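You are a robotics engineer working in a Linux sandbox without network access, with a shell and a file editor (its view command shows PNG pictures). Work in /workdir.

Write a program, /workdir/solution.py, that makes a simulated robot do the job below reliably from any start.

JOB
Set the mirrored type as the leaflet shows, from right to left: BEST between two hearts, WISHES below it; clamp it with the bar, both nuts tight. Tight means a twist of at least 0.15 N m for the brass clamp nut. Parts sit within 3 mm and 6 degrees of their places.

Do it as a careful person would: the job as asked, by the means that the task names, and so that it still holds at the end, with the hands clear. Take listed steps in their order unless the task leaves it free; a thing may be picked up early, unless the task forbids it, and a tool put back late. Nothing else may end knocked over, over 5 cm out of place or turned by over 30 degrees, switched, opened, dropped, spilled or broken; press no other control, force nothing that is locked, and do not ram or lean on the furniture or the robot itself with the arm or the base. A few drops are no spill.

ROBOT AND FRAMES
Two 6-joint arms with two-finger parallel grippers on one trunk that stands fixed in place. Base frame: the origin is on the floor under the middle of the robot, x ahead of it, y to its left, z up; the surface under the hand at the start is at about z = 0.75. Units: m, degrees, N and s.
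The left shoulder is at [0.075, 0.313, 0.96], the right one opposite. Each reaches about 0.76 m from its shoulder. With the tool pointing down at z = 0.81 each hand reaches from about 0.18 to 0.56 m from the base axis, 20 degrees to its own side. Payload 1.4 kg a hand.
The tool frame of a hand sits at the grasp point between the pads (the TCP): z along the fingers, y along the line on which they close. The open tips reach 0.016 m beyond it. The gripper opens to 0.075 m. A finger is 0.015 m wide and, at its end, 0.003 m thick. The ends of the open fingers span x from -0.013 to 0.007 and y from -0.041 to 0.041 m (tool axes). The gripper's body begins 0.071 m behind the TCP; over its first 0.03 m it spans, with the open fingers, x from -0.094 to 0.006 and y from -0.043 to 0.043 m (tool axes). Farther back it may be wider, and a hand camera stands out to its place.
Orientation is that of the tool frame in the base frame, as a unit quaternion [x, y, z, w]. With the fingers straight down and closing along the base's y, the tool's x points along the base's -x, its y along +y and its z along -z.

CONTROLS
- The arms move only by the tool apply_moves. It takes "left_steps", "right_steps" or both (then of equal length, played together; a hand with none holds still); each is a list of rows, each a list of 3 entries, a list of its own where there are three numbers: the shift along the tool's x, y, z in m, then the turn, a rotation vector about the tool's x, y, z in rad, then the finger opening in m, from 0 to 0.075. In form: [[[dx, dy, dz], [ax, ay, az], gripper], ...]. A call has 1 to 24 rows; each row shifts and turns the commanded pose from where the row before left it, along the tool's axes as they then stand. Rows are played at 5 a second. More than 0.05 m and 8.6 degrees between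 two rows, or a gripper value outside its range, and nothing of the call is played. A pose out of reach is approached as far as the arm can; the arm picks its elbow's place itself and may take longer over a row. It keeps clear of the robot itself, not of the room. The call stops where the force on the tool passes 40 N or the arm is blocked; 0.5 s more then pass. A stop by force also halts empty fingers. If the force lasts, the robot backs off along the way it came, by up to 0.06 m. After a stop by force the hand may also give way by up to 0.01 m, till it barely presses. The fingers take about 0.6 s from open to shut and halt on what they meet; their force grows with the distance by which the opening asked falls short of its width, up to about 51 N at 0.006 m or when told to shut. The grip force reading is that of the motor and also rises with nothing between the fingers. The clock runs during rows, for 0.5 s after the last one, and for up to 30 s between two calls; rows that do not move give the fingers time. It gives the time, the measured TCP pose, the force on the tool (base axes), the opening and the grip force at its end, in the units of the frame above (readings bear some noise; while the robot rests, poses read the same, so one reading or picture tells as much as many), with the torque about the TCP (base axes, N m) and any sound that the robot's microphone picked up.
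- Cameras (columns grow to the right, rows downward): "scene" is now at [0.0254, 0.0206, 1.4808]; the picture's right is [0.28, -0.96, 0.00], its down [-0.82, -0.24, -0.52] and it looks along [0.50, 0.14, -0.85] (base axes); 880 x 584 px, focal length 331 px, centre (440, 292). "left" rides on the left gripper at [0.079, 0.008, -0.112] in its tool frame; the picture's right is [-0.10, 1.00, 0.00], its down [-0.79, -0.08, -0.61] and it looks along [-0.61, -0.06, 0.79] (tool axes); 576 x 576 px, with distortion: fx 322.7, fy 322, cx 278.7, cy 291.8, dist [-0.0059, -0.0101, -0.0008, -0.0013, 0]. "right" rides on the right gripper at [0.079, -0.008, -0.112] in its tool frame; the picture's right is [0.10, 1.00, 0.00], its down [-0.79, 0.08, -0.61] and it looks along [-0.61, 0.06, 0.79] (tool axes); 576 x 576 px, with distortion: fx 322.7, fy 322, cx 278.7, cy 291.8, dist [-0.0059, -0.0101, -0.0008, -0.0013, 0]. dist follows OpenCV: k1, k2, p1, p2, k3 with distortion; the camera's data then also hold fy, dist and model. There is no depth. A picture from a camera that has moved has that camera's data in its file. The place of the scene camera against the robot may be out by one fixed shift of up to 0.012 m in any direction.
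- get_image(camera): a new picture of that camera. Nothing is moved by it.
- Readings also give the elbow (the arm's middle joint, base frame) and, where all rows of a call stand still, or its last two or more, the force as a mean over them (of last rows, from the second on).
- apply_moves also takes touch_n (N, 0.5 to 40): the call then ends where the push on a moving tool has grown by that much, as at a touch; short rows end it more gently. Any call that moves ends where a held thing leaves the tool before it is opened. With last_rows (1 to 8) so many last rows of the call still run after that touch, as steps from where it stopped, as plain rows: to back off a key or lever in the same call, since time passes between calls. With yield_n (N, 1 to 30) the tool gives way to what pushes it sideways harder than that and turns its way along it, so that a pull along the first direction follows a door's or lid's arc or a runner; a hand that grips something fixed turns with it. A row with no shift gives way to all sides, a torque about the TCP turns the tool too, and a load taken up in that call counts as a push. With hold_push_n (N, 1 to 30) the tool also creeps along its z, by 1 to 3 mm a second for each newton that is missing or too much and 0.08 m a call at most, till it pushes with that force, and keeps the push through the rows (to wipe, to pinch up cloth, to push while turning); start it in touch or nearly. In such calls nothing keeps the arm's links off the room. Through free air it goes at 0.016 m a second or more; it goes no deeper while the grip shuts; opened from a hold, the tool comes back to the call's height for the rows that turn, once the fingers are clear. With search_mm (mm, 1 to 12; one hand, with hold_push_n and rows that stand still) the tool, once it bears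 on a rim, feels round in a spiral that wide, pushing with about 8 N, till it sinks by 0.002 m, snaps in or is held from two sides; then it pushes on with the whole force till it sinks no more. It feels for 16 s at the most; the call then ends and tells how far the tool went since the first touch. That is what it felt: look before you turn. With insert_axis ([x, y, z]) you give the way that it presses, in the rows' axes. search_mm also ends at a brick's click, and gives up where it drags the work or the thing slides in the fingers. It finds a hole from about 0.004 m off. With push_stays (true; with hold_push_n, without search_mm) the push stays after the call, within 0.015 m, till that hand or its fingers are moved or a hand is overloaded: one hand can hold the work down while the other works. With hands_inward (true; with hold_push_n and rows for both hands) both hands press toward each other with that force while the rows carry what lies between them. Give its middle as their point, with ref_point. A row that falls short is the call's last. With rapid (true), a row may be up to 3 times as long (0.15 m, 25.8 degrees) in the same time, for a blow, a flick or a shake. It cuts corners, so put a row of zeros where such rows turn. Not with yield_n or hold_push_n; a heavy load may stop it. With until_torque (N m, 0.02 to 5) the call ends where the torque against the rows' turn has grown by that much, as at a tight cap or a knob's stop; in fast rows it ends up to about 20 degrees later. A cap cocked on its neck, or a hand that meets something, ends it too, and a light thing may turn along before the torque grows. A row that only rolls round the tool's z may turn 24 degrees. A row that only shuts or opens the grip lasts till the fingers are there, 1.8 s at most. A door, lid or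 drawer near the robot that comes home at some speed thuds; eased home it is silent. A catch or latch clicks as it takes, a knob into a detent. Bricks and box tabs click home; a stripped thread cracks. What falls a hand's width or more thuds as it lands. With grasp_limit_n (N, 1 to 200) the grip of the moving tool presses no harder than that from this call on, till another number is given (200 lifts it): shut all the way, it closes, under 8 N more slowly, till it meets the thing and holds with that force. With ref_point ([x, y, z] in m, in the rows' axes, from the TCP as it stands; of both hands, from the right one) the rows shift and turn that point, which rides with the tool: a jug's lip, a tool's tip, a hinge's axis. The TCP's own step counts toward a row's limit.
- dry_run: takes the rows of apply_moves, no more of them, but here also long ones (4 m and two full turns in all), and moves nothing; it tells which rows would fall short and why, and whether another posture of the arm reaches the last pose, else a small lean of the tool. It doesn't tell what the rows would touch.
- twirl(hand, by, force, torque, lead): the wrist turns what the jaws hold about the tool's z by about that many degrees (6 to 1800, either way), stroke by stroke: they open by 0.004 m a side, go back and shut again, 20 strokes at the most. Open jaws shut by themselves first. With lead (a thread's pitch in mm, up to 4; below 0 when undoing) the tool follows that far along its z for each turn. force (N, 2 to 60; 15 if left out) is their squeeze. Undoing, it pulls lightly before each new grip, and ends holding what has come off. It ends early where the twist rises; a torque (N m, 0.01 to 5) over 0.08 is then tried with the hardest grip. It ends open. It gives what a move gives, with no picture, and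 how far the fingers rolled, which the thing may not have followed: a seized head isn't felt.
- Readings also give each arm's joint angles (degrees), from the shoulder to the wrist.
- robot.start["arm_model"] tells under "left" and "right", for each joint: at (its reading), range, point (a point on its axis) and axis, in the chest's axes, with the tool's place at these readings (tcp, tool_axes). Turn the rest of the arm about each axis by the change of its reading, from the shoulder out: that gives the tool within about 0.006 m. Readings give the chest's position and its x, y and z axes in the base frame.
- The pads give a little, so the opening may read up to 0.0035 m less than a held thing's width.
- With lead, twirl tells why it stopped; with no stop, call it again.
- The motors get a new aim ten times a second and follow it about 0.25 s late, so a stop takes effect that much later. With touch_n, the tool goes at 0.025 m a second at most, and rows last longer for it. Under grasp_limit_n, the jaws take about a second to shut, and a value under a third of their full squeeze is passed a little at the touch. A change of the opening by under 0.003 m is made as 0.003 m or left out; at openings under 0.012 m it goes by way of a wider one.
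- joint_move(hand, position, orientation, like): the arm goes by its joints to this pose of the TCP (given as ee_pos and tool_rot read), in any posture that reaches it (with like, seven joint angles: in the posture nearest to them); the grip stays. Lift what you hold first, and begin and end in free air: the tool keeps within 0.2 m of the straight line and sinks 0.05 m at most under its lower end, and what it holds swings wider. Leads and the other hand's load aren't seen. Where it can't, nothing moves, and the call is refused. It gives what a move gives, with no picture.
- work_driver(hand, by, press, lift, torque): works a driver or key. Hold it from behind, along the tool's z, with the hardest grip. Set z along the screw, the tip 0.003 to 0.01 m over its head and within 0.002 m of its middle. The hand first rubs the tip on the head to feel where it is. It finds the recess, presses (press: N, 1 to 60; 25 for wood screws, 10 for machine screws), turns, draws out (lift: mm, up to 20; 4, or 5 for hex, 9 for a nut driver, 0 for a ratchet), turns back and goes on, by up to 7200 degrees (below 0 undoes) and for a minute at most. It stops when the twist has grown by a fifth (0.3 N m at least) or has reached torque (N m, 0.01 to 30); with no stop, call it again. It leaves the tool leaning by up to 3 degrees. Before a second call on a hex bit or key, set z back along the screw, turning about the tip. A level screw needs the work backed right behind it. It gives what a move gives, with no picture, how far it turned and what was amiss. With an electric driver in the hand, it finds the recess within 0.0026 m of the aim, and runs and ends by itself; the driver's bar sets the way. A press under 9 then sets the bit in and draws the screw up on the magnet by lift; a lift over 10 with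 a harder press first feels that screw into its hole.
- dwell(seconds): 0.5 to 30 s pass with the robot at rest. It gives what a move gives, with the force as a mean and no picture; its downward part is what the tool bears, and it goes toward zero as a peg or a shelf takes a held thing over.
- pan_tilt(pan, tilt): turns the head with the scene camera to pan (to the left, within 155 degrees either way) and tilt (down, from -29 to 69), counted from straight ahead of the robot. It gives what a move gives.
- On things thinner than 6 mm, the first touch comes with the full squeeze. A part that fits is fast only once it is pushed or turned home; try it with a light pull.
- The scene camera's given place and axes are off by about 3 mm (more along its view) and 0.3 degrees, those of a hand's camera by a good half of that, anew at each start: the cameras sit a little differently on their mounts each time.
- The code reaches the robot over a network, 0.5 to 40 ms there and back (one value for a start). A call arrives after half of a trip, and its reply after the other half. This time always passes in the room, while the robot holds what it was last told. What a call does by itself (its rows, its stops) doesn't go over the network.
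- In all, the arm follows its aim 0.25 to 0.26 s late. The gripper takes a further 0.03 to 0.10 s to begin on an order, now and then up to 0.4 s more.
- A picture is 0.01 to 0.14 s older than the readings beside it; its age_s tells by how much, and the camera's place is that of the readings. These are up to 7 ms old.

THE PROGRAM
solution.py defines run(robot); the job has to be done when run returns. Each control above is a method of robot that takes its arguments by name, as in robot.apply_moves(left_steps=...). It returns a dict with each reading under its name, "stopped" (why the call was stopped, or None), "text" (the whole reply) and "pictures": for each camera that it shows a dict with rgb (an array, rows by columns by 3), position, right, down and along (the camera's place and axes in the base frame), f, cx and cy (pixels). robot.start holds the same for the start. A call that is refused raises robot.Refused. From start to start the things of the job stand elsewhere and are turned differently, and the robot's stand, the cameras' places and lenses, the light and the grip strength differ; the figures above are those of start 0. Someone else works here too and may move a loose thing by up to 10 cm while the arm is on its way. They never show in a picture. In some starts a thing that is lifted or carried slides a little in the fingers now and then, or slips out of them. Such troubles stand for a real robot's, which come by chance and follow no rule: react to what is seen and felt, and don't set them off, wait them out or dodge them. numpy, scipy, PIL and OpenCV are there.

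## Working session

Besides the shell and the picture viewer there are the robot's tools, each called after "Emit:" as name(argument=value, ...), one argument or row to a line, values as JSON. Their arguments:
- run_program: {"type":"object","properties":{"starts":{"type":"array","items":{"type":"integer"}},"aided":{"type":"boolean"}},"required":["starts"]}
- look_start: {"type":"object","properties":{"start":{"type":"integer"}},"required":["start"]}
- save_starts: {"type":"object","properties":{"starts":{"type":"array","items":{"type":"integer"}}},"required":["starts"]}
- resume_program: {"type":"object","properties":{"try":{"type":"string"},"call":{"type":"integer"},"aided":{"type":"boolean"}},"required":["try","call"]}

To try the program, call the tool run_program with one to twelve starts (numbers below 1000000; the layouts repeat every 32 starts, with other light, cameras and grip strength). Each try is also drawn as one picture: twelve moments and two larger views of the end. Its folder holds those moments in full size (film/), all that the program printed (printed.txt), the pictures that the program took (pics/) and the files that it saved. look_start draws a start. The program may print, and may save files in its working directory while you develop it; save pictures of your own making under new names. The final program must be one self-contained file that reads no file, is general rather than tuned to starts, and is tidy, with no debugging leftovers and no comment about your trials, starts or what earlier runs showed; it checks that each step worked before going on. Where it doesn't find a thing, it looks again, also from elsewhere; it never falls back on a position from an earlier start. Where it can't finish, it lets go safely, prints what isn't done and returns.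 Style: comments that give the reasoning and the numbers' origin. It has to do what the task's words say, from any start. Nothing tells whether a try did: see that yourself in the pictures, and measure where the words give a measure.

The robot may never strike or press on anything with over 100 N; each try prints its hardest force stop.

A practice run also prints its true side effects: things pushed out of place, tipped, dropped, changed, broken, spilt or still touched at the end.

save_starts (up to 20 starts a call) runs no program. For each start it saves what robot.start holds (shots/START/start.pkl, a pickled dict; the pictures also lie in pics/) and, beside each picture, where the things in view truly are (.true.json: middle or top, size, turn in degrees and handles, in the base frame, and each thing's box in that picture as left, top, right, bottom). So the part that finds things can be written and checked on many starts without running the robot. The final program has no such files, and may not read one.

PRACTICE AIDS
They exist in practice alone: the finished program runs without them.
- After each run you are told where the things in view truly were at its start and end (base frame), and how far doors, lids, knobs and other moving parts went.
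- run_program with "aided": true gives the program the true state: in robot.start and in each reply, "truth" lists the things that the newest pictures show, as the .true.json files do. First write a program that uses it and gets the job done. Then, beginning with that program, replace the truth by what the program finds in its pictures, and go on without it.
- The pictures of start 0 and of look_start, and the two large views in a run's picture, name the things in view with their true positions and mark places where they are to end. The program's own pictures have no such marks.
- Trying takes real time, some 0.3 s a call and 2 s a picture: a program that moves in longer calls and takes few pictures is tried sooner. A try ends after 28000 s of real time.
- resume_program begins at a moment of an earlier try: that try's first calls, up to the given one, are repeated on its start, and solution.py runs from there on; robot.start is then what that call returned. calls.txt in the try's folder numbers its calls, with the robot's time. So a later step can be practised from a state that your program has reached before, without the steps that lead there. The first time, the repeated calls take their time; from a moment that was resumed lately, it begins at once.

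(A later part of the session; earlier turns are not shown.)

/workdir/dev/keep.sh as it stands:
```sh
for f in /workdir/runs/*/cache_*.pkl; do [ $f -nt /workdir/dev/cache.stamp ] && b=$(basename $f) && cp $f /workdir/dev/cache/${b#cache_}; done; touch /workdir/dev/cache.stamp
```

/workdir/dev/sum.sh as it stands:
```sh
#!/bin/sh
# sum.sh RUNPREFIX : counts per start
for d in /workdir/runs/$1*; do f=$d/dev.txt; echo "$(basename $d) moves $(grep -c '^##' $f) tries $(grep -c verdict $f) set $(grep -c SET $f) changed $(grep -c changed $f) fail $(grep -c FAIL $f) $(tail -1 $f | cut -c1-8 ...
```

Emit:
run_program(
  starts=[82,86,88,68,66,83,73,74,65,67],
  aided=true,
)

```text
start 82: the program ran to its end; ended at 1400 s after 927 calls; force stops 0; side effects: none; picture: runs/036_start82/film.png
truly, at the start (base frame, m): heart type block middle [0.502, 0.211, 0.774], turned 20.0 degrees; letter b type block middle [0.558, -0.249, 0.774], turned 117.0 degrees; letter e type block middle [0.475, 0.16, 0.77], turned -50.0 degrees; letter s type block middle [0.389, -0.268, 0.765], turned -73.0 degrees; letter t type block middle [0.647, 0.237, 0.774], turned -9.0 degrees; heart type block middle [0.61, -0.416, 0.76], turned 55.0 degrees; letter w type block middle [0.551, 0.301, 0.76], turned 145.0 degrees; letter i type block middle [0.44, -0.303, 0.765], turned 86.0 degrees; letter s type block middle [0.497, -0.358, 0.774], turned -113.0 degrees; letter h type block middle [0.499, -0.249, 0.774], turned -163.0 degrees; letter e type block middle [0.466, 0.088, 0.76], turned 2.0 degrees; letter s type block middle [0.511, 0.26, 0.774], turned 44.0 degrees; clamp bar middle [0.651, -0.06, 0.771], turned -90.0 degrees; brass clamp nut middle [0.552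, -0.332, 0.764], turned -7.0 degrees; brass clamp nut middle [0.628, -0.328, 0.764], turned -2.0 degrees; desk top left drawer middle [0.512, 0.489, 0.636], slid to 0.0 (shut 0.0, open 0.33)
truly, at the end (base frame, m): heart type block middle [0.578, -0.119, 0.78], turned -90.0 degrees; letter b type block middle [0.577, -0.096, 0.78], turned -89.0 degrees; letter e type block middle [0.577, -0.072, 0.78], turned -90.0 degrees; letter s type block middle [0.533, -0.072, 0.78], turned -90.0 degrees; letter t type block middle [0.577, -0.024, 0.78], turned -90.0 degrees; heart type block middle [0.577, 0.0, 0.78], turned -90.0 degrees; letter w type block middle [0.533, -0.12, 0.78], turned -90.0 degrees; letter i type block middle [0.533, -0.096, 0.78], turned 90.0 degrees; letter s type block middle [0.577, -0.048, 0.78], turned -90.0 degrees; letter h type block middle [0.533, -0.048, 0.78], turned -90.0 degrees; letter e type block middle [0.533, -0.023, 0.78], turned -90.0 degrees; letter s type block middle [0.533, 0.0, 0.78], turned -90.0 degrees; clamp bar middle [0.554, -0.059, 0.777], turned -90.0 degrees; brass clamp nut middle [0.555, -0.168, 0.786], turned 143.0 degrees; brass clamp nut middle [0.555, 0.048, 0.785], turned -94.0 degrees; desk top left drawer middle [0.512, 0.489, 0.636], slid to 0.0 (shut 0.0, open 0.33)
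truly, parts that move: desk top left drawer slides from 0 (shut) to 330 (open) mm: 0 at the start, 0 to 0 on the way, 0 at the end; desk top right drawer slides from 0 (shut) to 330 (open) mm: 0 at the start, 0 to 0 on the way, 0 at the end
The type is set and clamped, and both nuts are tight.

start 86: the program ran to its end; ended at 1359 s after 920 calls; force stops 0; side effects: none; picture: runs/036_start86/film.png
truly, at the start (base frame, m): heart type block middle [0.49, 0.243, 0.76], turned -6.0 degrees; letter b type block middle [0.456, -0.456, 0.769], turned 161.0 degrees; letter e type block middle [0.599, 0.18, 0.774], turned -90.0 degrees; letter s type block middle [0.586, -0.283, 0.774], turned 111.0 degrees; letter t type block middle [0.487, 0.119, 0.774], turned 46.0 degrees; heart type block middle [0.549, -0.475, 0.76], turned 73.0 degrees; letter w type block middle [0.454, 0.246, 0.76], turned 123.0 degrees; letter i type block middle [0.536, -0.314, 0.774], turned -44.0 degrees; letter s type block middle [0.359, -0.29, 0.765], turned 127.0 degrees; letter h type block middle [0.46, -0.273, 0.774], turned -42.0 degrees; letter e type block middle [0.554, 0.137, 0.774], turned -144.0 degrees; letter s type block middle [0.564, 0.218, 0.774], turned 82.0 degrees; clamp bar middle [0.601, -0.11, 0.771], turned -90.0 degrees; brass clamp nut middle [0.518, -0.403, 0.764], turned 67.0 degrees; brass clamp nut middle [0.605, -0.367, 0.764], turned 23.0 degrees; desk top left drawer middle [0.462, 0.439, 0.636], slid to 0.0 (shut 0.0, open 0.33)
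truly, at the end (base frame, m): heart type block middle [0.527, -0.169, 0.78], turned -90.0 degrees; letter b type block middle [0.526, -0.145, 0.78], turned -90.0 degrees; letter e type block middle [0.483, -0.073, 0.78], turned -91.0 degrees; letter s type block middle [0.482, -0.121, 0.78], turned -90.0 degrees; letter t type block middle [0.527, -0.073, 0.78], turned -91.0 degrees; heart type block middle [0.527, -0.049, 0.78], turned -91.0 degrees; letter w type block middle [0.483, -0.169, 0.78], turned -90.0 degrees; letter i type block middle [0.482, -0.145, 0.78], turned 90.0 degrees; letter s type block middle [0.526, -0.097, 0.78], turned -90.0 degrees; letter h type block middle [0.483, -0.097, 0.78], turned -90.0 degrees; letter e type block middle [0.526, -0.121, 0.78], turned -90.0 degrees; letter s type block middle [0.483, -0.049, 0.78], turned -91.0 degrees; clamp bar middle [0.504, -0.109, 0.777], turned -90.0 degrees; brass clamp nut middle [0.504, -0.217, 0.786], turned 81.0 degrees; brass clamp nut middle [0.505, -0.001, 0.785], turned -50.0 degrees; desk top left drawer middle [0.462, 0.439, 0.636], slid to 0.0 (shut 0.0, open 0.33)
truly, parts that move: desk top left drawer slides from 0 (shut) to 330 (open) mm: 0 at the start, 0 to 0 on the way, 0 at the end; desk top right drawer slides from 0 (shut) to 330 (open) mm: 0 at the start, 0 to 0 on the way, 0 at the end
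The type is set and clamped, and both nuts are tight.

start 88: the program ran to its end; ended at 1209 s after 788 calls; force stops 0; side effects: none; picture: runs/036_start88/film.png
truly, at the start (base frame, m): heart type block middle [0.484, 0.443, 0.76], turned 4.0 degrees; letter b type block middle [0.306, -0.111, 0.765], turned 44.0 degrees; letter e type block middle [0.36, 0.439, 0.76], turned -11.0 degrees; letter s type block middle [0.53, -0.114, 0.774], turned 87.0 degrees; letter t type block middle [0.534, 0.341, 0.774], turned 38.0 degrees; heart type block middle [0.558, -0.253, 0.765], turned 99.0 degrees; letter w type block middle [0.401, 0.311, 0.774], turned -34.0 degrees; letter i type block middle [0.485, -0.111, 0.774], turned -17.0 degrees; letter s type block middle [0.559, -0.159, 0.774], turned -160.0 degrees; letter h type block middle [0.392, -0.186, 0.774], turned 2.0 degrees; letter e type block middle [0.549, 0.27, 0.774], turned -90.0 degrees; letter s type block middle [0.555, 0.393, 0.774], turned 173.0 degrees; clamp bar middle [0.551, 0.09, 0.771], turned -90.0 degrees; brass clamp nut middle [0.364, -0.076, 0.755], turned -64.0 degrees; brass clamp nut middle [0.446, -0.256, 0.755], turned -87.0 degrees; letter n type block middle [0.429, 0.27, 0.774], turned -90.0 degrees
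truly, at the end (base frame, m): heart type block middle [0.476, 0.151, 0.78], turned -89.0 degrees; letter b type block middle [0.476, 0.055, 0.78], turned -90.0 degrees; letter e type block middle [0.432, 0.127, 0.78], turned -90.0 degrees; letter s type block middle [0.432, 0.151, 0.78], turned -90.0 degrees; letter t type block middle [0.476, 0.127, 0.78], turned -90.0 degrees; heart type block middle [0.476, 0.031, 0.78], turned -90.0 degrees; letter w type block middle [0.432, 0.031, 0.78], turned -90.0 degrees; letter i type block middle [0.432, 0.055, 0.78], turned 90.0 degrees; letter s type block middle [0.476, 0.103, 0.78], turned -90.0 degrees; letter h type block middle [0.432, 0.103, 0.78], turned -90.0 degrees; letter e type block middle [0.476, 0.079, 0.78], turned -90.0 degrees; letter s type block middle [0.432, 0.079, 0.78], turned -90.0 degrees; clamp bar middle [0.453, 0.091, 0.777], turned -90.0 degrees; brass clamp nut middle [0.454, -0.017, 0.786], turned 87.0 degrees; brass clamp nut middle [0.454, 0.199, 0.785], turned -148.0 degrees; letter a type block middle [0.489, 0.381, 0.774], turned -90.0 degrees
The type is set and clamped, and both nuts are tight.

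start 68: the program ran to its end; ended at 1391 s after 949 calls; force stops 0; side effects: none; picture: runs/036_start68/film.png
truly, at the start (base frame, m): heart type block middle [0.413, 0.297, 0.76], turned -36.0 degrees; letter b type block middle [0.605, -0.307, 0.765], turned -83.0 degrees; letter e type block middle [0.569, 0.397, 0.76], turned -104.0 degrees; letter s type block middle [0.52, -0.196, 0.774], turned 80.0 degrees; letter t type block middle [0.454, 0.382, 0.77], turned 9.0 degrees; heart type block middle [0.51, -0.307, 0.769], turned -19.0 degrees; letter w type block middle [0.594, 0.318, 0.774], turned -10.0 degrees; letter i type block middle [0.408, -0.133, 0.76], turned -175.0 degrees; letter s type block middle [0.567, -0.202, 0.774], turned 12.0 degrees; letter h type block middle [0.386, -0.218, 0.765], turned 64.0 degrees; letter e type block middle [0.493, 0.325, 0.774], turned 0.0 degrees; letter s type block middle [0.501, 0.278, 0.774], turned -115.0 degrees; clamp bar middle [0.601, 0.04, 0.771], turned -90.0 degrees; brass clamp nut middle [0.47, -0.274, 0.764], turned -178.0 degrees; brass clamp nut middle [0.312, -0.2, 0.755], turned 158.0 degrees; letter a type block middle [0.539, 0.33, 0.774], turned -90.0 degrees
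truly, at the end (base frame, m): heart type block middle [0.526, 0.101, 0.78], turned -90.0 degrees; letter b type block middle [0.526, 0.005, 0.78], turned -91.0 degrees; letter e type block middle [0.483, 0.077, 0.78], turned -90.0 degrees; letter s type block middle [0.483, 0.029, 0.78], turned -91.0 degrees; letter t type block middle [0.526, 0.077, 0.78], turned -90.0 degrees; heart type block middle [0.526, -0.02, 0.78], turned -90.0 degrees; letter w type block middle [0.483, -0.02, 0.78], turned -90.0 degrees; letter i type block middle [0.483, 0.005, 0.78], turned 90.0 degrees; letter s type block middle [0.483, 0.101, 0.78], turned -90.0 degrees; letter h type block middle [0.483, 0.053, 0.78], turned -91.0 degrees; letter e type block middle [0.526, 0.028, 0.78], turned -90.0 degrees; letter s type block middle [0.526, 0.052, 0.78], turned -90.0 degrees; clamp bar middle [0.504, 0.041, 0.777], turned -90.0 degrees; brass clamp nut middle [0.504, -0.067, 0.786], turned -7.0 degrees; brass clamp nut middle [0.505, 0.149, 0.785], turned 99.0 degrees; letter a type block middle [0.539, 0.33, 0.774], turned -90.0 degrees
truly, parts that move: desk top right drawer slides from 0 (shut) to 330 (open) mm: 0 at the start, 0 to 0 on the way, 0 at the end
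The type is set and clamped, and both nuts are tight.

start 66: the program ran to its end; ended at 1387 s after 945 calls; force stops 0; side effects: none; picture: runs/036_start66/film.png
truly, at the start (base frame, m): heart type block middle [0.422, 0.283, 0.774], turned 77.0 degrees; letter b type block middle [0.349, -0.221, 0.765], turned -31.0 degrees; letter e type block middle [0.355, 0.216, 0.76], turned 157.0 degrees; letter s type block middle [0.535, -0.185, 0.774], turned 26.0 degrees; letter t type block middle [0.552, 0.247, 0.774], turned 170.0 degrees; heart type block middle [0.537, -0.264, 0.774], turned 47.0 degrees; letter w type block middle [0.501, 0.396, 0.76], turned 60.0 degrees; letter i type block middle [0.252, -0.128, 0.765], turned 14.0 degrees; letter s type block middle [0.386, -0.317, 0.76], turned -157.0 degrees; letter h type block middle [0.465, -0.32, 0.76], turned -63.0 degrees; letter s type block middle [0.357, 0.383, 0.764], turned 61.0 degrees; clamp bar middle [0.551, 0.04, 0.771], turned -90.0 degrees; brass clamp nut middle [0.419, -0.187, 0.764], turned -41.0 degrees; brass clamp nut middle [0.378, -0.122, 0.762], turned 90.0 degrees; letter n type block middle [0.429, 0.22, 0.774], turned -90.0 degrees; letter f type block middle [0.489, 0.22, 0.774], turned -90.0 degrees
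truly, at the end (base frame, m): heart type block middle [0.476, -0.019, 0.78], turned -90.0 degrees; letter b type block middle [0.476, 0.005, 0.78], turned -90.0 degrees; letter e type block middle [0.432, 0.077, 0.78], turned -90.0 degrees; letter s type block middle [0.476, 0.053, 0.78], turned -90.0 degrees; letter t type block middle [0.476, 0.077, 0.78], turned -90.0 degrees; heart type block middle [0.476, 0.101, 0.78], turned -90.0 degrees; letter w type block middle [0.432, -0.019, 0.78], turned -90.0 degrees; letter i type block middle [0.432, 0.005, 0.78], turned 90.0 degrees; letter s type block middle [0.432, 0.029, 0.78], turned -91.0 degrees; letter h type block middle [0.432, 0.053, 0.78], turned -90.0 degrees; letter e type block middle [0.476, 0.029, 0.78], turned -90.0 degrees; letter s type block middle [0.432, 0.101, 0.78], turned -91.0 degrees; clamp bar middle [0.453, 0.041, 0.777], turned -90.0 degrees; brass clamp nut middle [0.454, -0.067, 0.786], turned 156.0 degrees; brass clamp nut middle [0.454, 0.149, 0.785], turned 148.0 degrees; letter a type block middle [0.489, 0.331, 0.774], turned -90.0 degrees
The type is set and clamped, and both nuts are tight.

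start 83: the program ran to its end; ended at 1659 s after 1137 calls; force stops 0; side effects: none; picture: runs/036_start83/film.png
truly, at the start (base frame, m): heart type block middle [0.444, 0.264, 0.774], turned -134.0 degrees; letter b type block middle [0.596, -0.172, 0.774], turned 32.0 degrees; letter e type block middle [0.549, 0.223, 0.774], turned 21.0 degrees; letter s type block middle [0.537, -0.179, 0.774], turned 53.0 degrees; heart type block middle [0.603, -0.243, 0.774], turned 159.0 degrees; letter w type block middle [0.463, 0.342, 0.76], turned 68.0 degrees; letter i type block middle [0.395, -0.179, 0.765], turned 172.0 degrees; letter s type block middle [0.531, -0.376, 0.764], turned 6.0 degrees; letter h type block middle [0.458, -0.321, 0.774], turned 141.0 degrees; letter e type block middle [0.599, 0.17, 0.774], turned -90.0 degrees; letter s type block middle [0.419, 0.206, 0.76], turned 170.0 degrees; clamp bar middle [0.601, -0.01, 0.771], turned -90.0 degrees; brass clamp nut middle [0.577, -0.352, 0.762], turned -4.0 degrees; brass clamp nut middle [0.379, -0.284, 0.755], turned -105.0 degrees; letter n type block middle [0.479, 0.17, 0.774], turned -90.0 degrees; letter f type block middle [0.539, 0.17, 0.774], turned -90.0 degrees
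truly, at the end (base frame, m): heart type block middle [0.526, 0.051, 0.78], turned -90.0 degrees; letter b type block middle [0.526, -0.045, 0.78], turned -90.0 degrees; letter e type block middle [0.526, -0.021, 0.78], turned -89.0 degrees; letter s type block middle [0.526, 0.003, 0.78], turned -90.0 degrees; letter t type block middle [0.526, 0.027, 0.78], turned -90.0 degrees; heart type block middle [0.526, -0.069, 0.78], turned -89.0 degrees; letter w type block middle [0.482, -0.069, 0.78], turned -90.0 degrees; letter i type block middle [0.482, -0.045, 0.78], turned -89.0 degrees; letter s type block middle [0.482, -0.021, 0.78], turned -90.0 degrees; letter h type block middle [0.482, 0.003, 0.78], turned -89.0 degrees; letter e type block middle [0.482, 0.027, 0.78], turned -90.0 degrees; letter s type block middle [0.482, 0.051, 0.78], turned -90.0 degrees; clamp bar middle [0.504, -0.009, 0.794], turned -89.0 degrees; brass clamp nut middle [0.577, -0.352, 0.762], turned -4.0 degrees; brass clamp nut middle [0.379, -0.284, 0.755], turned -105.0 degrees; letter a type block middle [0.539, 0.28, 0.774], turned -90.0 degrees
truly, parts that move: desk top left drawer slides from 0 (shut) to 330 (open) mm: 0 at the start, 0 to 0 on the way, 0 at the end; desk top right drawer slides from 0 (shut) to 330 (open) mm: 0 at the start, 0 to 0 on the way, 0 at the end
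Not done: laying the bar, tightening the nuts (the bar is out of reach).

start 73: the program ran to its end; ended at 1265 s after 832 calls; force stops 0; side effects: none; picture: runs/036_start73/film.png
truly, at the start (base frame, m): heart type block middle [0.46, 0.243, 0.76], turned 67.0 degrees; letter b type block middle [0.491, -0.422, 0.774], turned -79.0 degrees; letter e type block middle [0.515, 0.113, 0.774], turned -131.0 degrees; letter t type block middle [0.418, 0.224, 0.76], turned -45.0 degrees; heart type block middle [0.56, -0.419, 0.774], turned 88.0 degrees; letter w type block middle [0.571, 0.118, 0.774], turned -157.0 degrees; letter i type block middle [0.363, -0.277, 0.765], turned -132.0 degrees; letter s type block middle [0.38, -0.446, 0.765], turned -123.0 degrees; letter h type block middle [0.609, -0.273, 0.774], turned 172.0 degrees; letter e type block middle [0.607, 0.058, 0.774], turned 127.0 degrees; letter s type block middle [0.465, 0.115, 0.774], turned 44.0 degrees; clamp bar middle [0.601, -0.11, 0.771], turned -90.0 degrees; brass clamp nut middle [0.407, -0.385, 0.755], turned -1.0 degrees; brass clamp nut middle [0.556, -0.285, 0.764], turned -40.0 degrees; steel type chase middle [0.505, -0.11, 0.775], turned -90.0 degrees; wood type board middle [0.535, -0.11, 0.758], turned -90.0 degrees
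truly, at the end (base frame, m): heart type block middle [0.527, -0.05, 0.78], turned -90.0 degrees; letter b type block middle [0.526, -0.146, 0.78], turned -90.0 degrees; letter e type block middle [0.526, -0.122, 0.78], turned -90.0 degrees; letter s type block middle [0.482, -0.121, 0.78], turned -90.0 degrees; letter t type block middle [0.526, -0.074, 0.78], turned -90.0 degrees; heart type block middle [0.526, -0.169, 0.78], turned -91.0 degrees; letter w type block middle [0.482, -0.169, 0.78], turned -90.0 degrees; letter i type block middle [0.482, -0.145, 0.78], turned -90.0 degrees; letter s type block middle [0.526, -0.098, 0.78], turned -90.0 degrees; letter h type block middle [0.483, -0.097, 0.78], turned -90.0 degrees; letter e type block middle [0.483, -0.073, 0.78], turned -90.0 degrees; letter s type block middle [0.483, -0.049, 0.78], turned -90.0 degrees; clamp bar middle [0.504, -0.109, 0.777], turned -90.0 degrees; brass clamp nut middle [0.504, -0.217, 0.786], turned -143.0 degrees; brass clamp nut middle [0.505, -0.001, 0.785], turned -93.0 degrees; desk top left drawer middle [0.462, 0.439, 0.636], slid to 0.0 (shut 0.0, open 0.33)
truly, parts that move: desk top left drawer slides from 0 (shut) to 330 (open) mm: 0 at the start, 0 to 0 on the way, 0 at the end; desk top right drawer slides from 0 (shut) to 330 (open) mm: 0 at the start, 0 to 0 on the way, 0 at the end
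The type is set and clamped, and both nuts are tight.

start 74: the program ran to its end; ended at 1604 s after 1084 calls; force stops 0; side effects: none; picture: runs/036_start74/film.png
truly, at the start (base frame, m): heart type block middle [0.495, 0.334, 0.774], turned -83.0 degrees; letter b type block middle [0.519, -0.144, 0.774], turned 107.0 degrees; letter e type block middle [0.457, 0.446, 0.76], turned -107.0 degrees; letter s type block middle [0.553, -0.252, 0.77], turned 31.0 degrees; letter t type block middle [0.599, 0.433, 0.77], turned -22.0 degrees; heart type block middle [0.378, -0.206, 0.765], turned -45.0 degrees; letter i type block middle [0.525, -0.19, 0.774], turned -2.0 degrees; letter s type block middle [0.496, -0.077, 0.774], turned 139.0 degrees; letter h type block middle [0.597, -0.082, 0.774], turned 66.0 degrees; letter e type block middle [0.599, 0.27, 0.774], turned -90.0 degrees; letter s type block middle [0.527, 0.432, 0.77], turned -145.0 degrees; clamp bar middle [0.601, 0.09, 0.771], turned -90.0 degrees; brass clamp nut middle [0.384, -0.106, 0.755], turned 132.0 degrees; brass clamp nut middle [0.3, -0.077, 0.755], turned 93.0 degrees; letter n type block middle [0.479, 0.27, 0.774], turned -90.0 degrees; letter f type block middle [0.539, 0.27, 0.774], turned -90.0 degrees
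truly, at the end (base frame, m): heart type block middle [0.527, 0.032, 0.78], turned -90.0 degrees; letter b type block middle [0.526, 0.055, 0.78], turned -89.0 degrees; letter e type block middle [0.482, 0.127, 0.78], turned -90.0 degrees; letter s type block middle [0.483, 0.079, 0.78], turned -90.0 degrees; letter t type block middle [0.526, 0.127, 0.78], turned -90.0 degrees; heart type block middle [0.526, 0.151, 0.78], turned -89.0 degrees; letter w type block middle [0.483, 0.031, 0.78], turned -90.0 degrees; letter i type block middle [0.482, 0.055, 0.78], turned 90.0 degrees; letter s type block middle [0.526, 0.103, 0.78], turned -90.0 degrees; letter h type block middle [0.483, 0.103, 0.78], turned -90.0 degrees; letter e type block middle [0.526, 0.079, 0.78], turned -90.0 degrees; letter s type block middle [0.482, 0.151, 0.78], turned -90.0 degrees; clamp bar middle [0.504, 0.091, 0.777], turned -90.0 degrees; brass clamp nut middle [0.504, -0.017, 0.786], turned -156.0 degrees; brass clamp nut middle [0.505, 0.199, 0.785], turned 132.0 degrees; letter n type block middle [0.479, 0.271, 0.774], turned -90.0 degrees
truly, parts that move: desk top right drawer slides from 0 (shut) to 330 (open) mm: 0 at the start, 0 to 0 on the way, 0 at the end
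The type is set and clamped, and both nuts are tight.

start 65: the program ran to its end; ended at 1339 s after 903 calls; force stops 0; side effects: none; picture: runs/036_start65/film.png
truly, at the start (base frame, m): heart type block middle [0.428, 0.391, 0.76], turned -54.0 degrees; letter b type block middle [0.283, -0.138, 0.765], turned 76.0 degrees; letter e type block middle [0.478, 0.398, 0.76], turned -45.0 degrees; letter s type block middle [0.457, -0.2, 0.774], turned -20.0 degrees; letter t type block middle [0.533, 0.31, 0.774], turned 25.0 degrees; heart type block middle [0.554, -0.192, 0.774], turned 18.0 degrees; letter w type block middle [0.54, 0.395, 0.76], turned -19.0 degrees; letter i type block middle [0.336, -0.197, 0.765], turned -63.0 degrees; letter s type block middle [0.353, -0.142, 0.765], turned 65.0 degrees; letter h type block middle [0.451, -0.139, 0.774], turned 180.0 degrees; letter e type block middle [0.604, 0.181, 0.76], turned -120.0 degrees; letter s type block middle [0.427, 0.302, 0.774], turned 22.0 degrees; clamp bar middle [0.551, 0.04, 0.771], turned -90.0 degrees; brass clamp nut middle [0.513, -0.144, 0.764], turned -68.0 degrees; brass clamp nut middle [0.264, -0.246, 0.755], turned -175.0 degrees; letter n type block middle [0.429, 0.22, 0.774], turned -90.0 degrees
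truly, at the end (base frame, m): heart type block middle [0.476, 0.101, 0.78], turned -89.0 degrees; letter b type block middle [0.476, 0.005, 0.78], turned -90.0 degrees; letter e type block middle [0.476, 0.029, 0.78], turned -90.0 degrees; letter s type block middle [0.432, 0.029, 0.78], turned -90.0 degrees; letter t type block middle [0.475, 0.077, 0.78], turned -90.0 degrees; heart type block middle [0.476, -0.018, 0.78], turned -90.0 degrees; letter w type block middle [0.432, -0.019, 0.78], turned -90.0 degrees; letter i type block middle [0.432, 0.005, 0.78], turned 91.0 degrees; letter s type block middle [0.432, 0.101, 0.78], turned -90.0 degrees; letter h type block middle [0.432, 0.053, 0.78], turned -89.0 degrees; letter e type block middle [0.432, 0.077, 0.78], turned -91.0 degrees; letter s type block middle [0.475, 0.053, 0.78], turned -90.0 degrees; clamp bar middle [0.453, 0.041, 0.777], turned -90.0 degrees; brass clamp nut middle [0.454, -0.067, 0.786], turned 0.0 degrees; brass clamp nut middle [0.454, 0.149, 0.785], turned -55.0 degrees; letter a type block middle [0.489, 0.331, 0.774], turned -90.0 degrees
The type is set and clamped, and both nuts are tight.

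start 67: the program ran to its end; ended at 1355 s after 915 calls; force stops 0; side effects: none; picture: runs/036_start67/film.png
truly, at the start (base frame, m): heart type block middle [0.479, 0.275, 0.774], turned -90.0 degrees; letter b type block middle [0.449, -0.174, 0.774], turned -165.0 degrees; letter e type block middle [0.591, 0.349, 0.774], turned -79.0 degrees; letter s type block middle [0.506, -0.249, 0.774], turned -98.0 degrees; letter t type block middle [0.67, 0.082, 0.76], turned -80.0 degrees; heart type block middle [0.358, -0.132, 0.765], turned 86.0 degrees; letter i type block middle [0.519, -0.203, 0.774], turned 33.0 degrees; letter s type block middle [0.518, -0.302, 0.77], turned -28.0 degrees; letter h type block middle [0.572, -0.31, 0.769], turned -136.0 degrees; letter e type block middle [0.451, 0.32, 0.774], turned 33.0 degrees; letter s type block middle [0.441, 0.368, 0.774], turned -176.0 degrees; clamp bar middle [0.601, 0.04, 0.771], turned -90.0 degrees; brass clamp nut middle [0.351, -0.213, 0.755], turned -132.0 degrees; brass clamp nut middle [0.46, -0.221, 0.764], turned 24.0 degrees; letter n type block middle [0.479, 0.22, 0.774], turned -90.0 degrees; steel type chase middle [0.505, 0.04, 0.775], turned -90.0 degrees
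truly, at the end (base frame, m): heart type block middle [0.526, 0.101, 0.78], turned -90.0 degrees; letter b type block middle [0.526, 0.005, 0.78], turned -90.0 degrees; letter e type block middle [0.482, 0.077, 0.78], turned -90.0 degrees; letter s type block middle [0.526, 0.053, 0.78], turned -90.0 degrees; letter t type block middle [0.526, 0.077, 0.78], turned -90.0 degrees; heart type block middle [0.526, -0.019, 0.78], turned -90.0 degrees; letter w type block middle [0.482, -0.019, 0.78], turned -91.0 degrees; letter i type block middle [0.482, 0.005, 0.78], turned 90.0 degrees; letter s type block middle [0.482, 0.029, 0.78], turned -90.0 degrees; letter h type block middle [0.482, 0.053, 0.78], turned -90.0 degrees; letter e type block middle [0.526, 0.029, 0.78], turned -90.0 degrees; letter s type block middle [0.482, 0.101, 0.78], turned -90.0 degrees; clamp bar middle [0.503, 0.041, 0.777], turned -90.0 degrees; brass clamp nut middle [0.504, 0.149, 0.785], turned -130.0 degrees; brass clamp nut middle [0.504, -0.067, 0.786], turned 105.0 degrees; letter a type block middle [0.539, 0.331, 0.774], turned -90.0 degrees
truly, parts that move: desk top right drawer slides from 0 (shut) to 330 (open) mm: 0 at the start, 0 to 0 on the way, 0 at the end
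The type is set and clamped, and both nuts are tight.
```

```bash
cd /workdir && sh dev/keep.sh; sh dev/sum.sh 036; awk '/CHECKPOINT type/{p=1} p' runs/036_start83/dev.txt | grep -v "chase \[\|hover" | cut -c1-230 | head -120
```

```text
036_start65 moves 32 tries 12 set 12 changed 4 fail 0 >> The type is set and clamped, and both nuts are tight.
036_start66 moves 36 tries 12 set 12 changed 4 fail 0 >> The type is set and clamped, and both nuts are tight.
036_start67 moves 32 tries 12 set 12 changed 3 fail 2 >> The type is set and clamped, and both nuts are tight.
036_start68 moves 32 tries 12 set 12 changed 3 fail 2 >> The type is set and clamped, and both nuts are tight.
036_start73 moves 26 tries 12 set 12 changed 1 fail 1 >> The type is set and clamped, and both nuts are tight.
036_start74 moves 30 tries 17 set 12 changed 1 fail 4 >> The type is set and clamped, and both nuts are tight.
036_start82 moves 29 tries 12 set 12 changed 2 fail 2 >> The type is set and clamped, and both nuts are tight.
036_start83 moves 28 tries 12 set 12 changed 2 fail 11 >> Not done: laying the bar, tightening the nuts (the bar is out of reach).
036_start86 moves 35 tries 12 set 12 changed 5 fail 3 >> The type is set and clamped, and both nuts are tight.
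036_start88 moves 27 tries 12 set 12 changed 2 fail 1 >> The type is set and clamped, and both nuts are tight.
CHECKPOINT type t=944.2
## bar right cost 4.51 at [ 97. -91.   1.] up [-0.  0.  1.] z [ 0.49  0.14 -0.86] w 19.2 home t=944
   reached [-0.55 -0.47  2.19]
   took 0.84 [ 1.57  0.67 -3.39] 0.0 0.019
   held 0.8190606475148199
   land [ 0.74  0.93 14.51] [ 0.1  -1.1  44.07] [-7.87  0.03  0.17] 0.019 [([-2, 0, 32], 9, -90.0)]
   level [ 1.09  2.82 13.31] [ 0.76  2.36 27.47] [-3.76 -0.4   0.1 ] 0.0186 [([0, 0, 31], 9, -90.0)]
   press [0.33 2.27 9.86] [ 0.99  2.11 18.39] [-2.26 -0.47 -0.17] 0.0186 [([0, -1, 31], 11, -90.0)]
   bar check 0.45 [   5.35  106.65   -1.58    8.92 -108.87   12.37] [([-1, 1, 23], 22, -89.0)]
   bar 0.83 [-1.03 93.23 25.77] [-0.    1.    0.03] [ 0.36 -0.02  0.93]
   FAIL: the bar is out of reach
   misses 0:0.2 1:0.2 2:0.2 3:0.3 4:0.4 5:0.8 6:0.3 7:0.8 8:0.4 9:0.5 10:0.4 11:0.2
   found []
   bar 0.80 [-0.86 91.87 27.52] [-0.01  1.    0.03] [ 0.38 -0.03  0.92]
   FAIL: the bar is out of reach
   misses 0:0.3 1:0.3 2:0.2 3:0.3 4:0.3 5:0.8 6:0.4 7:0.8 8:0.4 9:0.4 10:0.4 11:0.2
   found []
   bar 0.83 [-1.33 93.85 27.1 ] [-0.01  1.    0.03] [ 0.38 -0.03  0.92]
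   FAIL: the bar is out of reach
   misses 0:0.3 1:0.3 2:0.2 3:0.2 4:0.3 5:0.9 6:0.3 7:0.8 8:0.4 9:0.4 10:0.4 11:0.2
   found []
   bar 0.83 [-1.24 93.72 26.93] [-0.01  1.    0.03] [ 0.39 -0.03  0.92]
   FAIL: the bar is out of reach
   misses 0:0.3 1:0.2 2:0.2 3:0.3 4:0.3 5:0.8 6:0.3 7:0.8 8:0.4 9:0.6 10:0.4 11:0.2
   found []
   bar 0.87 [-1.14 93.07 27.09] [-0.    1.    0.03] [ 0.38 -0.02  0.93]
   FAIL: the bar is out of reach
   misses 0:0.3 1:0.3 2:0.2 3:0.3 4:0.3 5:0.8 6:0.3 7:0.8 8:0.4 9:0.4 10:0.4 11:0.2
   found []
   bar 0.79 [-1.1  94.29 26.7 ] [-0.01  1.    0.02] [ 0.38 -0.02  0.92]
   FAIL: the bar is out of reach
   misses 0:0.4 1:0.3 2:0.2 3:0.2 4:0.3 5:0.8 6:0.3 7:0.7 8:0.4 9:0.5 10:0.4 11:0.2
   found []
   bar 0.86 [-1.28 92.68 26.18] [-0.01  1.    0.03] [ 0.37 -0.03  0.93]
   FAIL: the bar is out of reach
   misses 0:0.2 1:0.2 2:0.1 3:0.2 4:0.3 5:0.8 6:0.4 7:0.9 8:0.4 9:0.5 10:0.4 11:0.2
   found []
   bar 0.58 [-0.49 92.43 23.42] [-0.01  1.    0.02] [-0.1  -0.02  1.  ]
   FAIL: the bar is out of reach
   misses 0:0.3 1:0.2 2:0.2 3:0.2 4:0.3 5:0.9 6:0.3 7:0.9 8:0.4 9:0.4 10:0.4 11:0.2
   found []
   bar 0.88 [-0.74 92.53 26.06] [-0.    1.    0.02] [ 0.39 -0.02  0.92]
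>> Not done: laying the bar, tightening the nuts (the bar is out of reach).
```

```bash
cd /workdir && cat > dev/t114.py <<'EOF'
import re,glob,sys,numpy as np
for f in sorted(glob.glob('/workdir/runs/0[2-9]*_start*/dev.txt')):
    run=f.split('/')[-2]
    if int(run[:3])<int(sys.argv[1]): continue
    s=''
    for l in open(f):
        if l.startswith('## bar') and 'home' in l: s+='\n%s %s '%(run[:3]+run[9:].rjust(3),l.split()[2][0])
        m=re.match(r'\s+(land|level|press) \[(.*?)\] \[(.*?)\] \[(.*?)\] (\S+) (\[.*\])$',l.rstrip())
        if m and s:
            v=[[float(x) for x in m[k].split()] for k in (2,3,4)];t=eval(m[6])
            if len(v[1])==3 and abs(v[1][2])>1.5 or m[1]!='land':
                s+='%s z%.0f x%.1f tw%.1f r%.1f %s | '%(m[1][:2],v[0][2],v[1][0],v[2][2],v[2][1],'(%d %d t%d y%d)'%(t[0][0][0],t[0][0][2],t[0][1],t[0][2]%180-90) if t else '?')
        m=re.match(r'\s+bar check (\S+) \[(.*?)\] (\[.*\])$',l.rstrip())
        if m: t=eval(m[3]);v=[float(x) for x in m[2].split()];s+='check %s %.0f %.0f %s'%(m[1],v[2],v[5],'(%d t%d)'%(t[0][0][2],t[0][1]) if t else '?')
    print(s,end='')
EOF
python3 dev/t114.py 29 | cut -c1-330
```

```text
029 15 r 
029 15 r la z13 x1.3 tw-0.3 r-0.2 (-1 30 t7 y0) | le z4 x-0.8 tw0.1 r-0.3 (-1 10 t3 y0) | pr z4 x-0.4 tw0.0 r-0.1 (-1 8 t2 y0) | check 0.78 1 1 (6 t0)
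029 16 l la z15 x-1.8 tw-0.1 r-0.2 (-2 33 t9 y0) | le z3 x-2.7 tw-0.1 r-0.2 (-2 15 t5 y0) | pr z2 x-0.9 tw0.0 r0.0 (-1 11 t4 y0) | check 0.70 4 3 (6 t0)
029 17 l la z14 x2.4 tw0.5 r-0.2 (-1 30 t8 y0) | le z3 x0.9 tw0.3 r-0.3 (-1 8 t2 y0) | pr z3 x1.1 tw0.3 r0.5 (-1 7 t1 y0) | check 0.79 1 1 (6 t0)
029 19 l la z13 x-1.7 tw-0.0 r0.2 (-1 32 t9 y0) | le z6 x-2.7 tw-0.2 r0.4 (-1 16 t5 y0) | pr z6 x-2.5 tw-0.2 r0.6 (-1 15 t4 y0) | check 0.61 2 4 (6 t0)
029 22 r la z21 x-0.3 tw0.0 r0.0 (0 43 t10 y0) | la z21 x0.5 tw-0.2 r-0.1 (1 42 t10 y0) | la z21 x2.1 tw-0.3 r0.1 (2 43 t10 y0) | la z23 x0.7 tw-0.1 r0.5 (1 44 t10 y0) | la z15 x-2.3 tw-0.0 r-0.0 (-2 34 t10 y0) | le z4 x-2.5 tw0.1 r-0.6 (-2 23 t9 y0) | pr z4 x-0.5 tw-0.4 r-0.5 (-1 23 t9 y0) | check 0.82 2 5 (6 t0)
029  4 l la z15 x-1.3 tw-0.1 r0.6 (-1 33 t9 y0) | le z3 x-3.0 tw-0.3 r0.3 (-1 9 t4 y0) | pr z3 x-2.0 tw-0.1 r0.6 (-1 7 t4 y0) | check 0.77 2 3 (6 t0)
029  5 l la z25 x-0.9 tw-0.1 r0.2 (1 42 t9 y0) | la z26 x-0.6 tw-0.2 r0.2 (0 42 t9 y0) | la z26 x1.4 tw0.1 r0.5 (2 42 t9 y0) | la z26 x-0.3 tw-0.1 r0.3 (1 43 t10 y0) | la z25 x-3.0 tw-0.3 r0.3 (-1 42 t9 y0) | la z26 x3.1 tw0.1 r-0.2 (4 41 t9 y0) | la z25 x-2.6 tw-0.2 r0.2 (-1 42 t10 y0) | la z26 x2.5 tw0.1 r-0.1 (4 42 t9 y0) | l
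029  5 l la z22 x-0.0 tw-0.1 r-0.1 (2 31 t3 y0) | la z22 x-0.9 tw-0.2 r0.0 (1 31 t3 y-1) | la z22 x-1.0 tw-0.0 r0.2 (0 31 t3 y0) | la z22 x1.0 tw-0.1 r-0.1 (2 31 t3 y0) | la z22 x-2.1 tw-0.2 r-0.1 (1 31 t3 y0) | la z22 x0.4 tw-0.2 r-0.2 (3 31 t3 y-1) | la z21 x-0.6 tw0.1 r-0.3 (1 29 t3 y0) | la z22 x-2.0 tw-0.1 r-0.1 (0 30 t3 y0
029  6 l la z14 x-1.8 tw-0.2 r-0.1 (-2 32 t8 y0) | le z3 x-2.4 tw-0.1 r0.3 (-1 8 t2 y0) | pr z2 x-2.0 tw-0.1 r0.4 (-1 7 t1 y0) | check 0.72 3 4 (6 t0)
029  8 r la z15 x-1.2 tw-0.1 r0.0 (-1 36 t9 y0) | le z1 x-2.5 tw-0.0 r0.0 (-1 10 t3 y0) | pr z0 x-1.6 tw-0.2 r-0.2 (-1 7 t1 y0) | check 0.72 6 4 (6 t0)
031 16 l la z22 x0.5 tw0.0 r-0.5 (1 41 t9 y0) | la z22 x1.0 tw-0.1 r-0.4 (2 40 t8 y0) | la z22 x0.5 tw-0.1 r-0.2 (0 40 t9 y0) | la z22 x-0.5 tw-0.2 r-0.3 (0 40 t8 y0) | la z22 x-1.4 tw-0.0 r-0.1 (-1 40 t9 y0) | la z22 x-1.2 tw-0.1 r-0.2 (-1 41 t9 y0) | la z24 x-1.0 tw0.0 r-0.2 (-2 40 t8 y0) | la z22 x-1.7 tw-0.5 r-0.1 (0 39 t8 y
031  4 l la z14 x-2.9 tw-0.4 r0.5 (-1 34 t10 y0) | le z5 x-4.7 tw-0.6 r0.6 (-1 17 t5 y0) | pr z5 x-3.6 tw-0.3 r0.8 (0 15 t4 y0) | 
032 20 l la z14 x-2.8 tw-0.4 r-0.1 (-1 33 t9 y0) | le z2 x-3.6 tw-0.5 r0.3 (-1 11 t3 y0) | pr z2 x-3.3 tw-0.5 r0.3 (-1 10 t2 y0) | check 0.75 3 3 (6 t0)
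032 21 r la z20 x-0.8 tw0.0 r-0.2 (1 40 t9 y0) | la z10 x-0.8 tw-0.1 r-0.5 (-2 28 t8 y0) | le z2 x-2.4 tw0.1 r-0.7 (-1 11 t3 y0) | pr z2 x-1.6 tw-0.0 r-0.4 (-1 8 t3 y0) | check 0.80 3 2 (6 t0)
032 23 l la z15 x-0.7 tw-0.2 r-0.5 (0 32 t9 y1) | le z6 x0.9 tw0.2 r0.2 (0 21 t8 y0) | pr z5 x1.2 tw0.2 r0.3 (0 21 t8 y0) | check 0.71 1 5 (6 t0)
032 25 l la z13 x-1.1 tw-0.2 r-0.6 (-1 30 t8 y0) | le z3 x-1.3 tw-0.2 r-0.3 (-1 8 t2 y0) | pr z3 x-1.1 tw-0.2 r-0.1 (-1 8 t1 y0) | check 0.77 2 2 (6 t0)
032 26 l la z24 x1.1 tw0.1 r-0.2 (2 42 t9 y0) | la z13 x-0.8 tw0.1 r0.5 (-2 31 t8 y0) | le z2 x-0.9 tw0.2 r0.8 (-1 7 t1 y0) | pr z1 x-1.0 tw0.1 r0.8 (-1 7 t1 y0) | check 0.75 0 3 (6 t0)
032 27 l la z14 x-2.5 tw-0.2 r0.2 (-1 32 t9 y0) | le z3 x-3.5 tw-0.3 r0.3 (-1 9 t2 y0) | pr z2 x-2.8 tw-0.1 r0.4 (-1 8 t2 y0) | check 0.76 1 3 (6 t0)
032 28 l la z14 x-1.1 tw-0.2 r-0.2 (-1 31 t8 y0) | le z2 x-1.9 tw-0.3 r0.1 (-1 8 t1 y0) | pr z2 x-1.9 tw-0.3 r0.0 (-1 7 t1 y0) | check 0.79 1 3 (6 t0)
032 29 l la z16 x-0.8 tw-0.0 r-0.6 (-2 33 t8 y-1) | le z9 x0.7 tw0.4 r-0.3 (-1 32 t11 y0) | pr z9 x-0.3 tw0.1 r0.1 (-1 32 t11 y0) | check 0.51 6 22 (30 t12)
032 29 l la z11 x1.1 tw0.2 r0.2 (0 28 t7 y0) | le z3 x0.7 tw0.1 r0.1 (-1 9 t2 y0) | pr z3 x-0.1 tw-0.1 r0.1 (-1 7 t1 y0) | check 0.75 5 6 (6 t0)
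032 31 l la z13 x1.4 tw0.3 r0.1 (-1 33 t9 y0) | le z4 x0.2 tw0.2 r0.4 (0 22 t7 y0) | pr z1 x0.6 tw0.3 r0.5 (0 21 t8 y1) | check 0.68 1 3 (6 t0)
033 18 r la z18 x0.3 tw0.0 r0.3 (0 38 t17 y0) | le z12 x-2.1 tw0.3 r0.1 (-1 22 t15 y0) | pr z11 x-0.7 tw-0.1 r0.2 (0 19 t14 y0) | check 0.72 3 2 (6 t0)
033 30 l la z21 x-0.2 tw-0.0 r-0.2 (0 40 t8 y0) | la z12 x0.4 tw0.1 r-0.3 (-1 26 t8 y0) | le z7 x-0.0 tw0.0 r0.2 (-1 12 t2 y0) | pr z7 x-1.0 tw-0.3 r0.1 (-1 11 t1 y0) | check 0.78 7 4 (6 t0)
033 35 l la z21 x0.7 tw-0.2 r-0.3 (2 42 t10 y0) | la z21 x0.2 tw0.1 r-0.2 (1 41 t10 y0) | la z20 x1.0 tw0.1 r-0.2 (1 42 t10 y0) | la z12 x-2.2 tw0.0 r0.1 (-1 32 t10 y0) | le z2 x-2.2 tw-0.1 r0.3 (-1 8 t5 y0) | pr z1 x-1.4 tw-0.0 r0.1 (0 8 t4 y0) | check 0.77 2 3 (6 t0)
033 36 l la z21 x0.5 tw-0.1 r-0.1 (-1 40 t9 y0) | la z21 x1.0 tw0.1 r-0.3 (0 41 t9 y1) | la z21 x-1.0 tw-0.2 r-0.5 (-2 35 t6 y0) | la z20 x0.5 tw0.1 r-0.0 (-1 36 t6 y0) | la z13 x0.2 tw0.1 r-0.3 (-2 27 t5 y0) | le z2 x0.8 tw0.3 r0.2 (-2 7 t1 y0) | pr z1 x0.8 tw0.1 r0.3 (-1 6 t1 y0) | check 0.72 2 3 (6 t0)
033 41 r la z12 x-1.2 tw-0.1 r-0.4 (-1 31 t8 y0) | le z0 x-1.2 tw-0.1 r-0.5 (-1 7 t3 y0) | pr z0 x-1.6 tw-0.0 r-0.1 (-1 7 t2 y0) | check 0.73 2 2 (6 t0)
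033 42 l la z13 x-2.4 tw-0.3 r-0.0 (-2 33 t10 y0) | le z3 x-1.2 tw0.1 r0.3 (-1 23 t9 y0) | pr z3 x-1.1 tw-0.0 r0.1 (-1 23 t9 y0) | check 0.71 3 5 (6 t0)
033 48 l 
033 48 l la z21 x0.3 tw-0.1 r-0.2 (-1 41 t9 y0) | la z13 x-0.5 tw-0.0 r-0.3 (-2 30 t8 y0) | le z2 x-1.2 tw-0.2 r0.1 (-1 7 t3 y0) | pr z2 x-0.4 tw-0.2 r-0.1 (-1 7 t2 y0) | check 0.77 2 3 (6 t0)
033 50 r la z18 x-1.4 tw0.3 r0.5 (-1 34 t17 y0) | le z16 x-0.1 tw0.3 r0.9 (-1 21 t14 y0) | pr z14 x0.5 tw0.1 r0.8 (-1 20 t13 y0) | la z25 x3.6 tw0.0 r0.9 (2 40 t15 y0) | la z22 x3.5 tw-0.1 r0.9 (2 38 t14 y0) | la z15 x1.7 tw-0.0 r0.3 (-1 30 t14 y0) | le z13 x0.4 tw0.3 r0.2 (-1 17 t12 y0) | pr z3 x1.0 tw-0.1 r-0.1 (-1 8 t3 y0) | 
033 54 r 
033 54 r 
033 54 r 
033 54 r 
033 54 r 
033 54 r 
033 54 r 
033 54 r 
033 54 r 
033 56 l 
036 65 l la z21 x1.5 tw0.3 r-0.3 (1 41 t9 y1) | la z22 x0.2 tw-0.2 r-0.2 (-1 40 t8 y0) | la z23 x-2.1 tw-0.0 r-0.1 (-4 40 t8 y0) | la z22 x-2.4 tw-0.1 r0.2 (-4 41 t8 y0) | la z21 x-0.3 tw-0.3 r-0.2 (-1 40 t8 y0) | la z12 x3.1 tw0.5 r0.1 (0 28 t7 y1) | le z2 x1.2 tw0.1 r0.1 (-1 8 t2 y0) | pr z2 x1.7 tw0.3 r0.3 (-1 7 t1 y0) | chec
036 66 l la z13 x-1.0 tw0.0 r0.3 (-2 29 t8 y0) | le z3 x-1.4 tw0.0 r0.4 (-1 8 t2 y0) | pr z3 x-0.5 tw0.2 r0.3 (0 7 t1 y0) | check 0.73 2 2 (6 t0)
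036 67 l la z14 x0.4 tw-0.1 r-0.5 (-3 40 t12 y-1) | le z8 x0.7 tw0.2 r0.4 (-1 31 t10 y0) | pr z7 x0.3 tw0.1 r0.2 (-2 32 t11 y0) | check 0.80 1 3 (6 t0)
036 68 l la z14 x0.2 tw0.0 r-0.6 (-1 33 t8 y0) | le z1 x-0.7 tw0.0 r-0.6 (-1 9 t2 y0) | pr z1 x0.8 tw0.1 r-0.4 (-1 8 t2 y0) | check 0.71 4 -1 (6 t0)
036 73 r la z22 x-0.2 tw0.0 r0.2 (-1 42 t9 y0) | la z13 x-1.8 tw0.2 r0.2 (-2 31 t8 y0) | le z2 x-1.1 tw-0.0 r-0.1 (-1 8 t3 y0) | pr z1 x-1.4 tw-0.1 r-0.1 (-1 7 t2 y0) | check 0.79 0 4 (6 t0)
036 74 l la z13 x-1.3 tw-0.0 r0.2 (-3 32 t8 y-1) | le z8 x-0.6 tw0.3 r0.4 (-1 32 t11 y0) | pr z8 x-1.9 tw-0.0 r0.4 (-2 32 t11 y0) | check 0.76 2 2 (6 t0)
036 82 r la z17 x-0.5 tw0.0 r-0.0 (0 34 t22 y0) | le z16 x-1.6 tw0.4 r-0.1 (0 19 t20 y0) | pr z15 x-1.4 tw0.2 r-0.3 (0 19 t20 y0) | la z18 x-2.0 tw0.1 r-0.4 (-1 28 t20 y0) | le z17 x-2.2 tw0.2 r-0.5 (0 19 t19 y0) | pr z17 x-1.1 tw-0.1 r-0.4 (0 19 t19 y0) | la z19 x-2.0 tw0.3 r-0.6 (-1 24 t18 y0) | le z8 x-2.8 tw0.1 r-0.3 (-1 9 t
036 83 r la z15 x0.1 tw0.2 r0.0 (-2 32 t9 y0) | le z13 x0.8 tw0.1 r-0.4 (0 31 t9 y0) | pr z10 x1.0 tw-0.2 r-0.5 (0 31 t11 y0) | check 0.45 -2 12 (23 t22)
036 86 r 
036 86 r 
036 86 r la z22 x-0.0 tw-0.1 r-0.1 (-1 40 t9 y-1) | la z13 x-0.6 tw0.1 r-0.1 (-1 31 t8 y0) | le z2 x-1.1 tw0.1 r-0.3 (-1 7 t4 y0) | pr z1 x-0.4 tw0.0 r-0.2 (-1 7 t4 y0) | check 0.74 4 2 (6 t0)
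036 88 l la z22 x0.6 tw0.1 r-0.1 (-1 42 t9 y0) | la z14 x-0.4 tw0.0 r-0.1 (-2 31 t8 y0) | le z2 x0.5 tw0.3 r0.5 (-1 7 t2 y0) | pr z1 x0.5 tw0.4 r0.3 (-1 7 t1 y0) | check 0.76 2 2 (6 t0)
```

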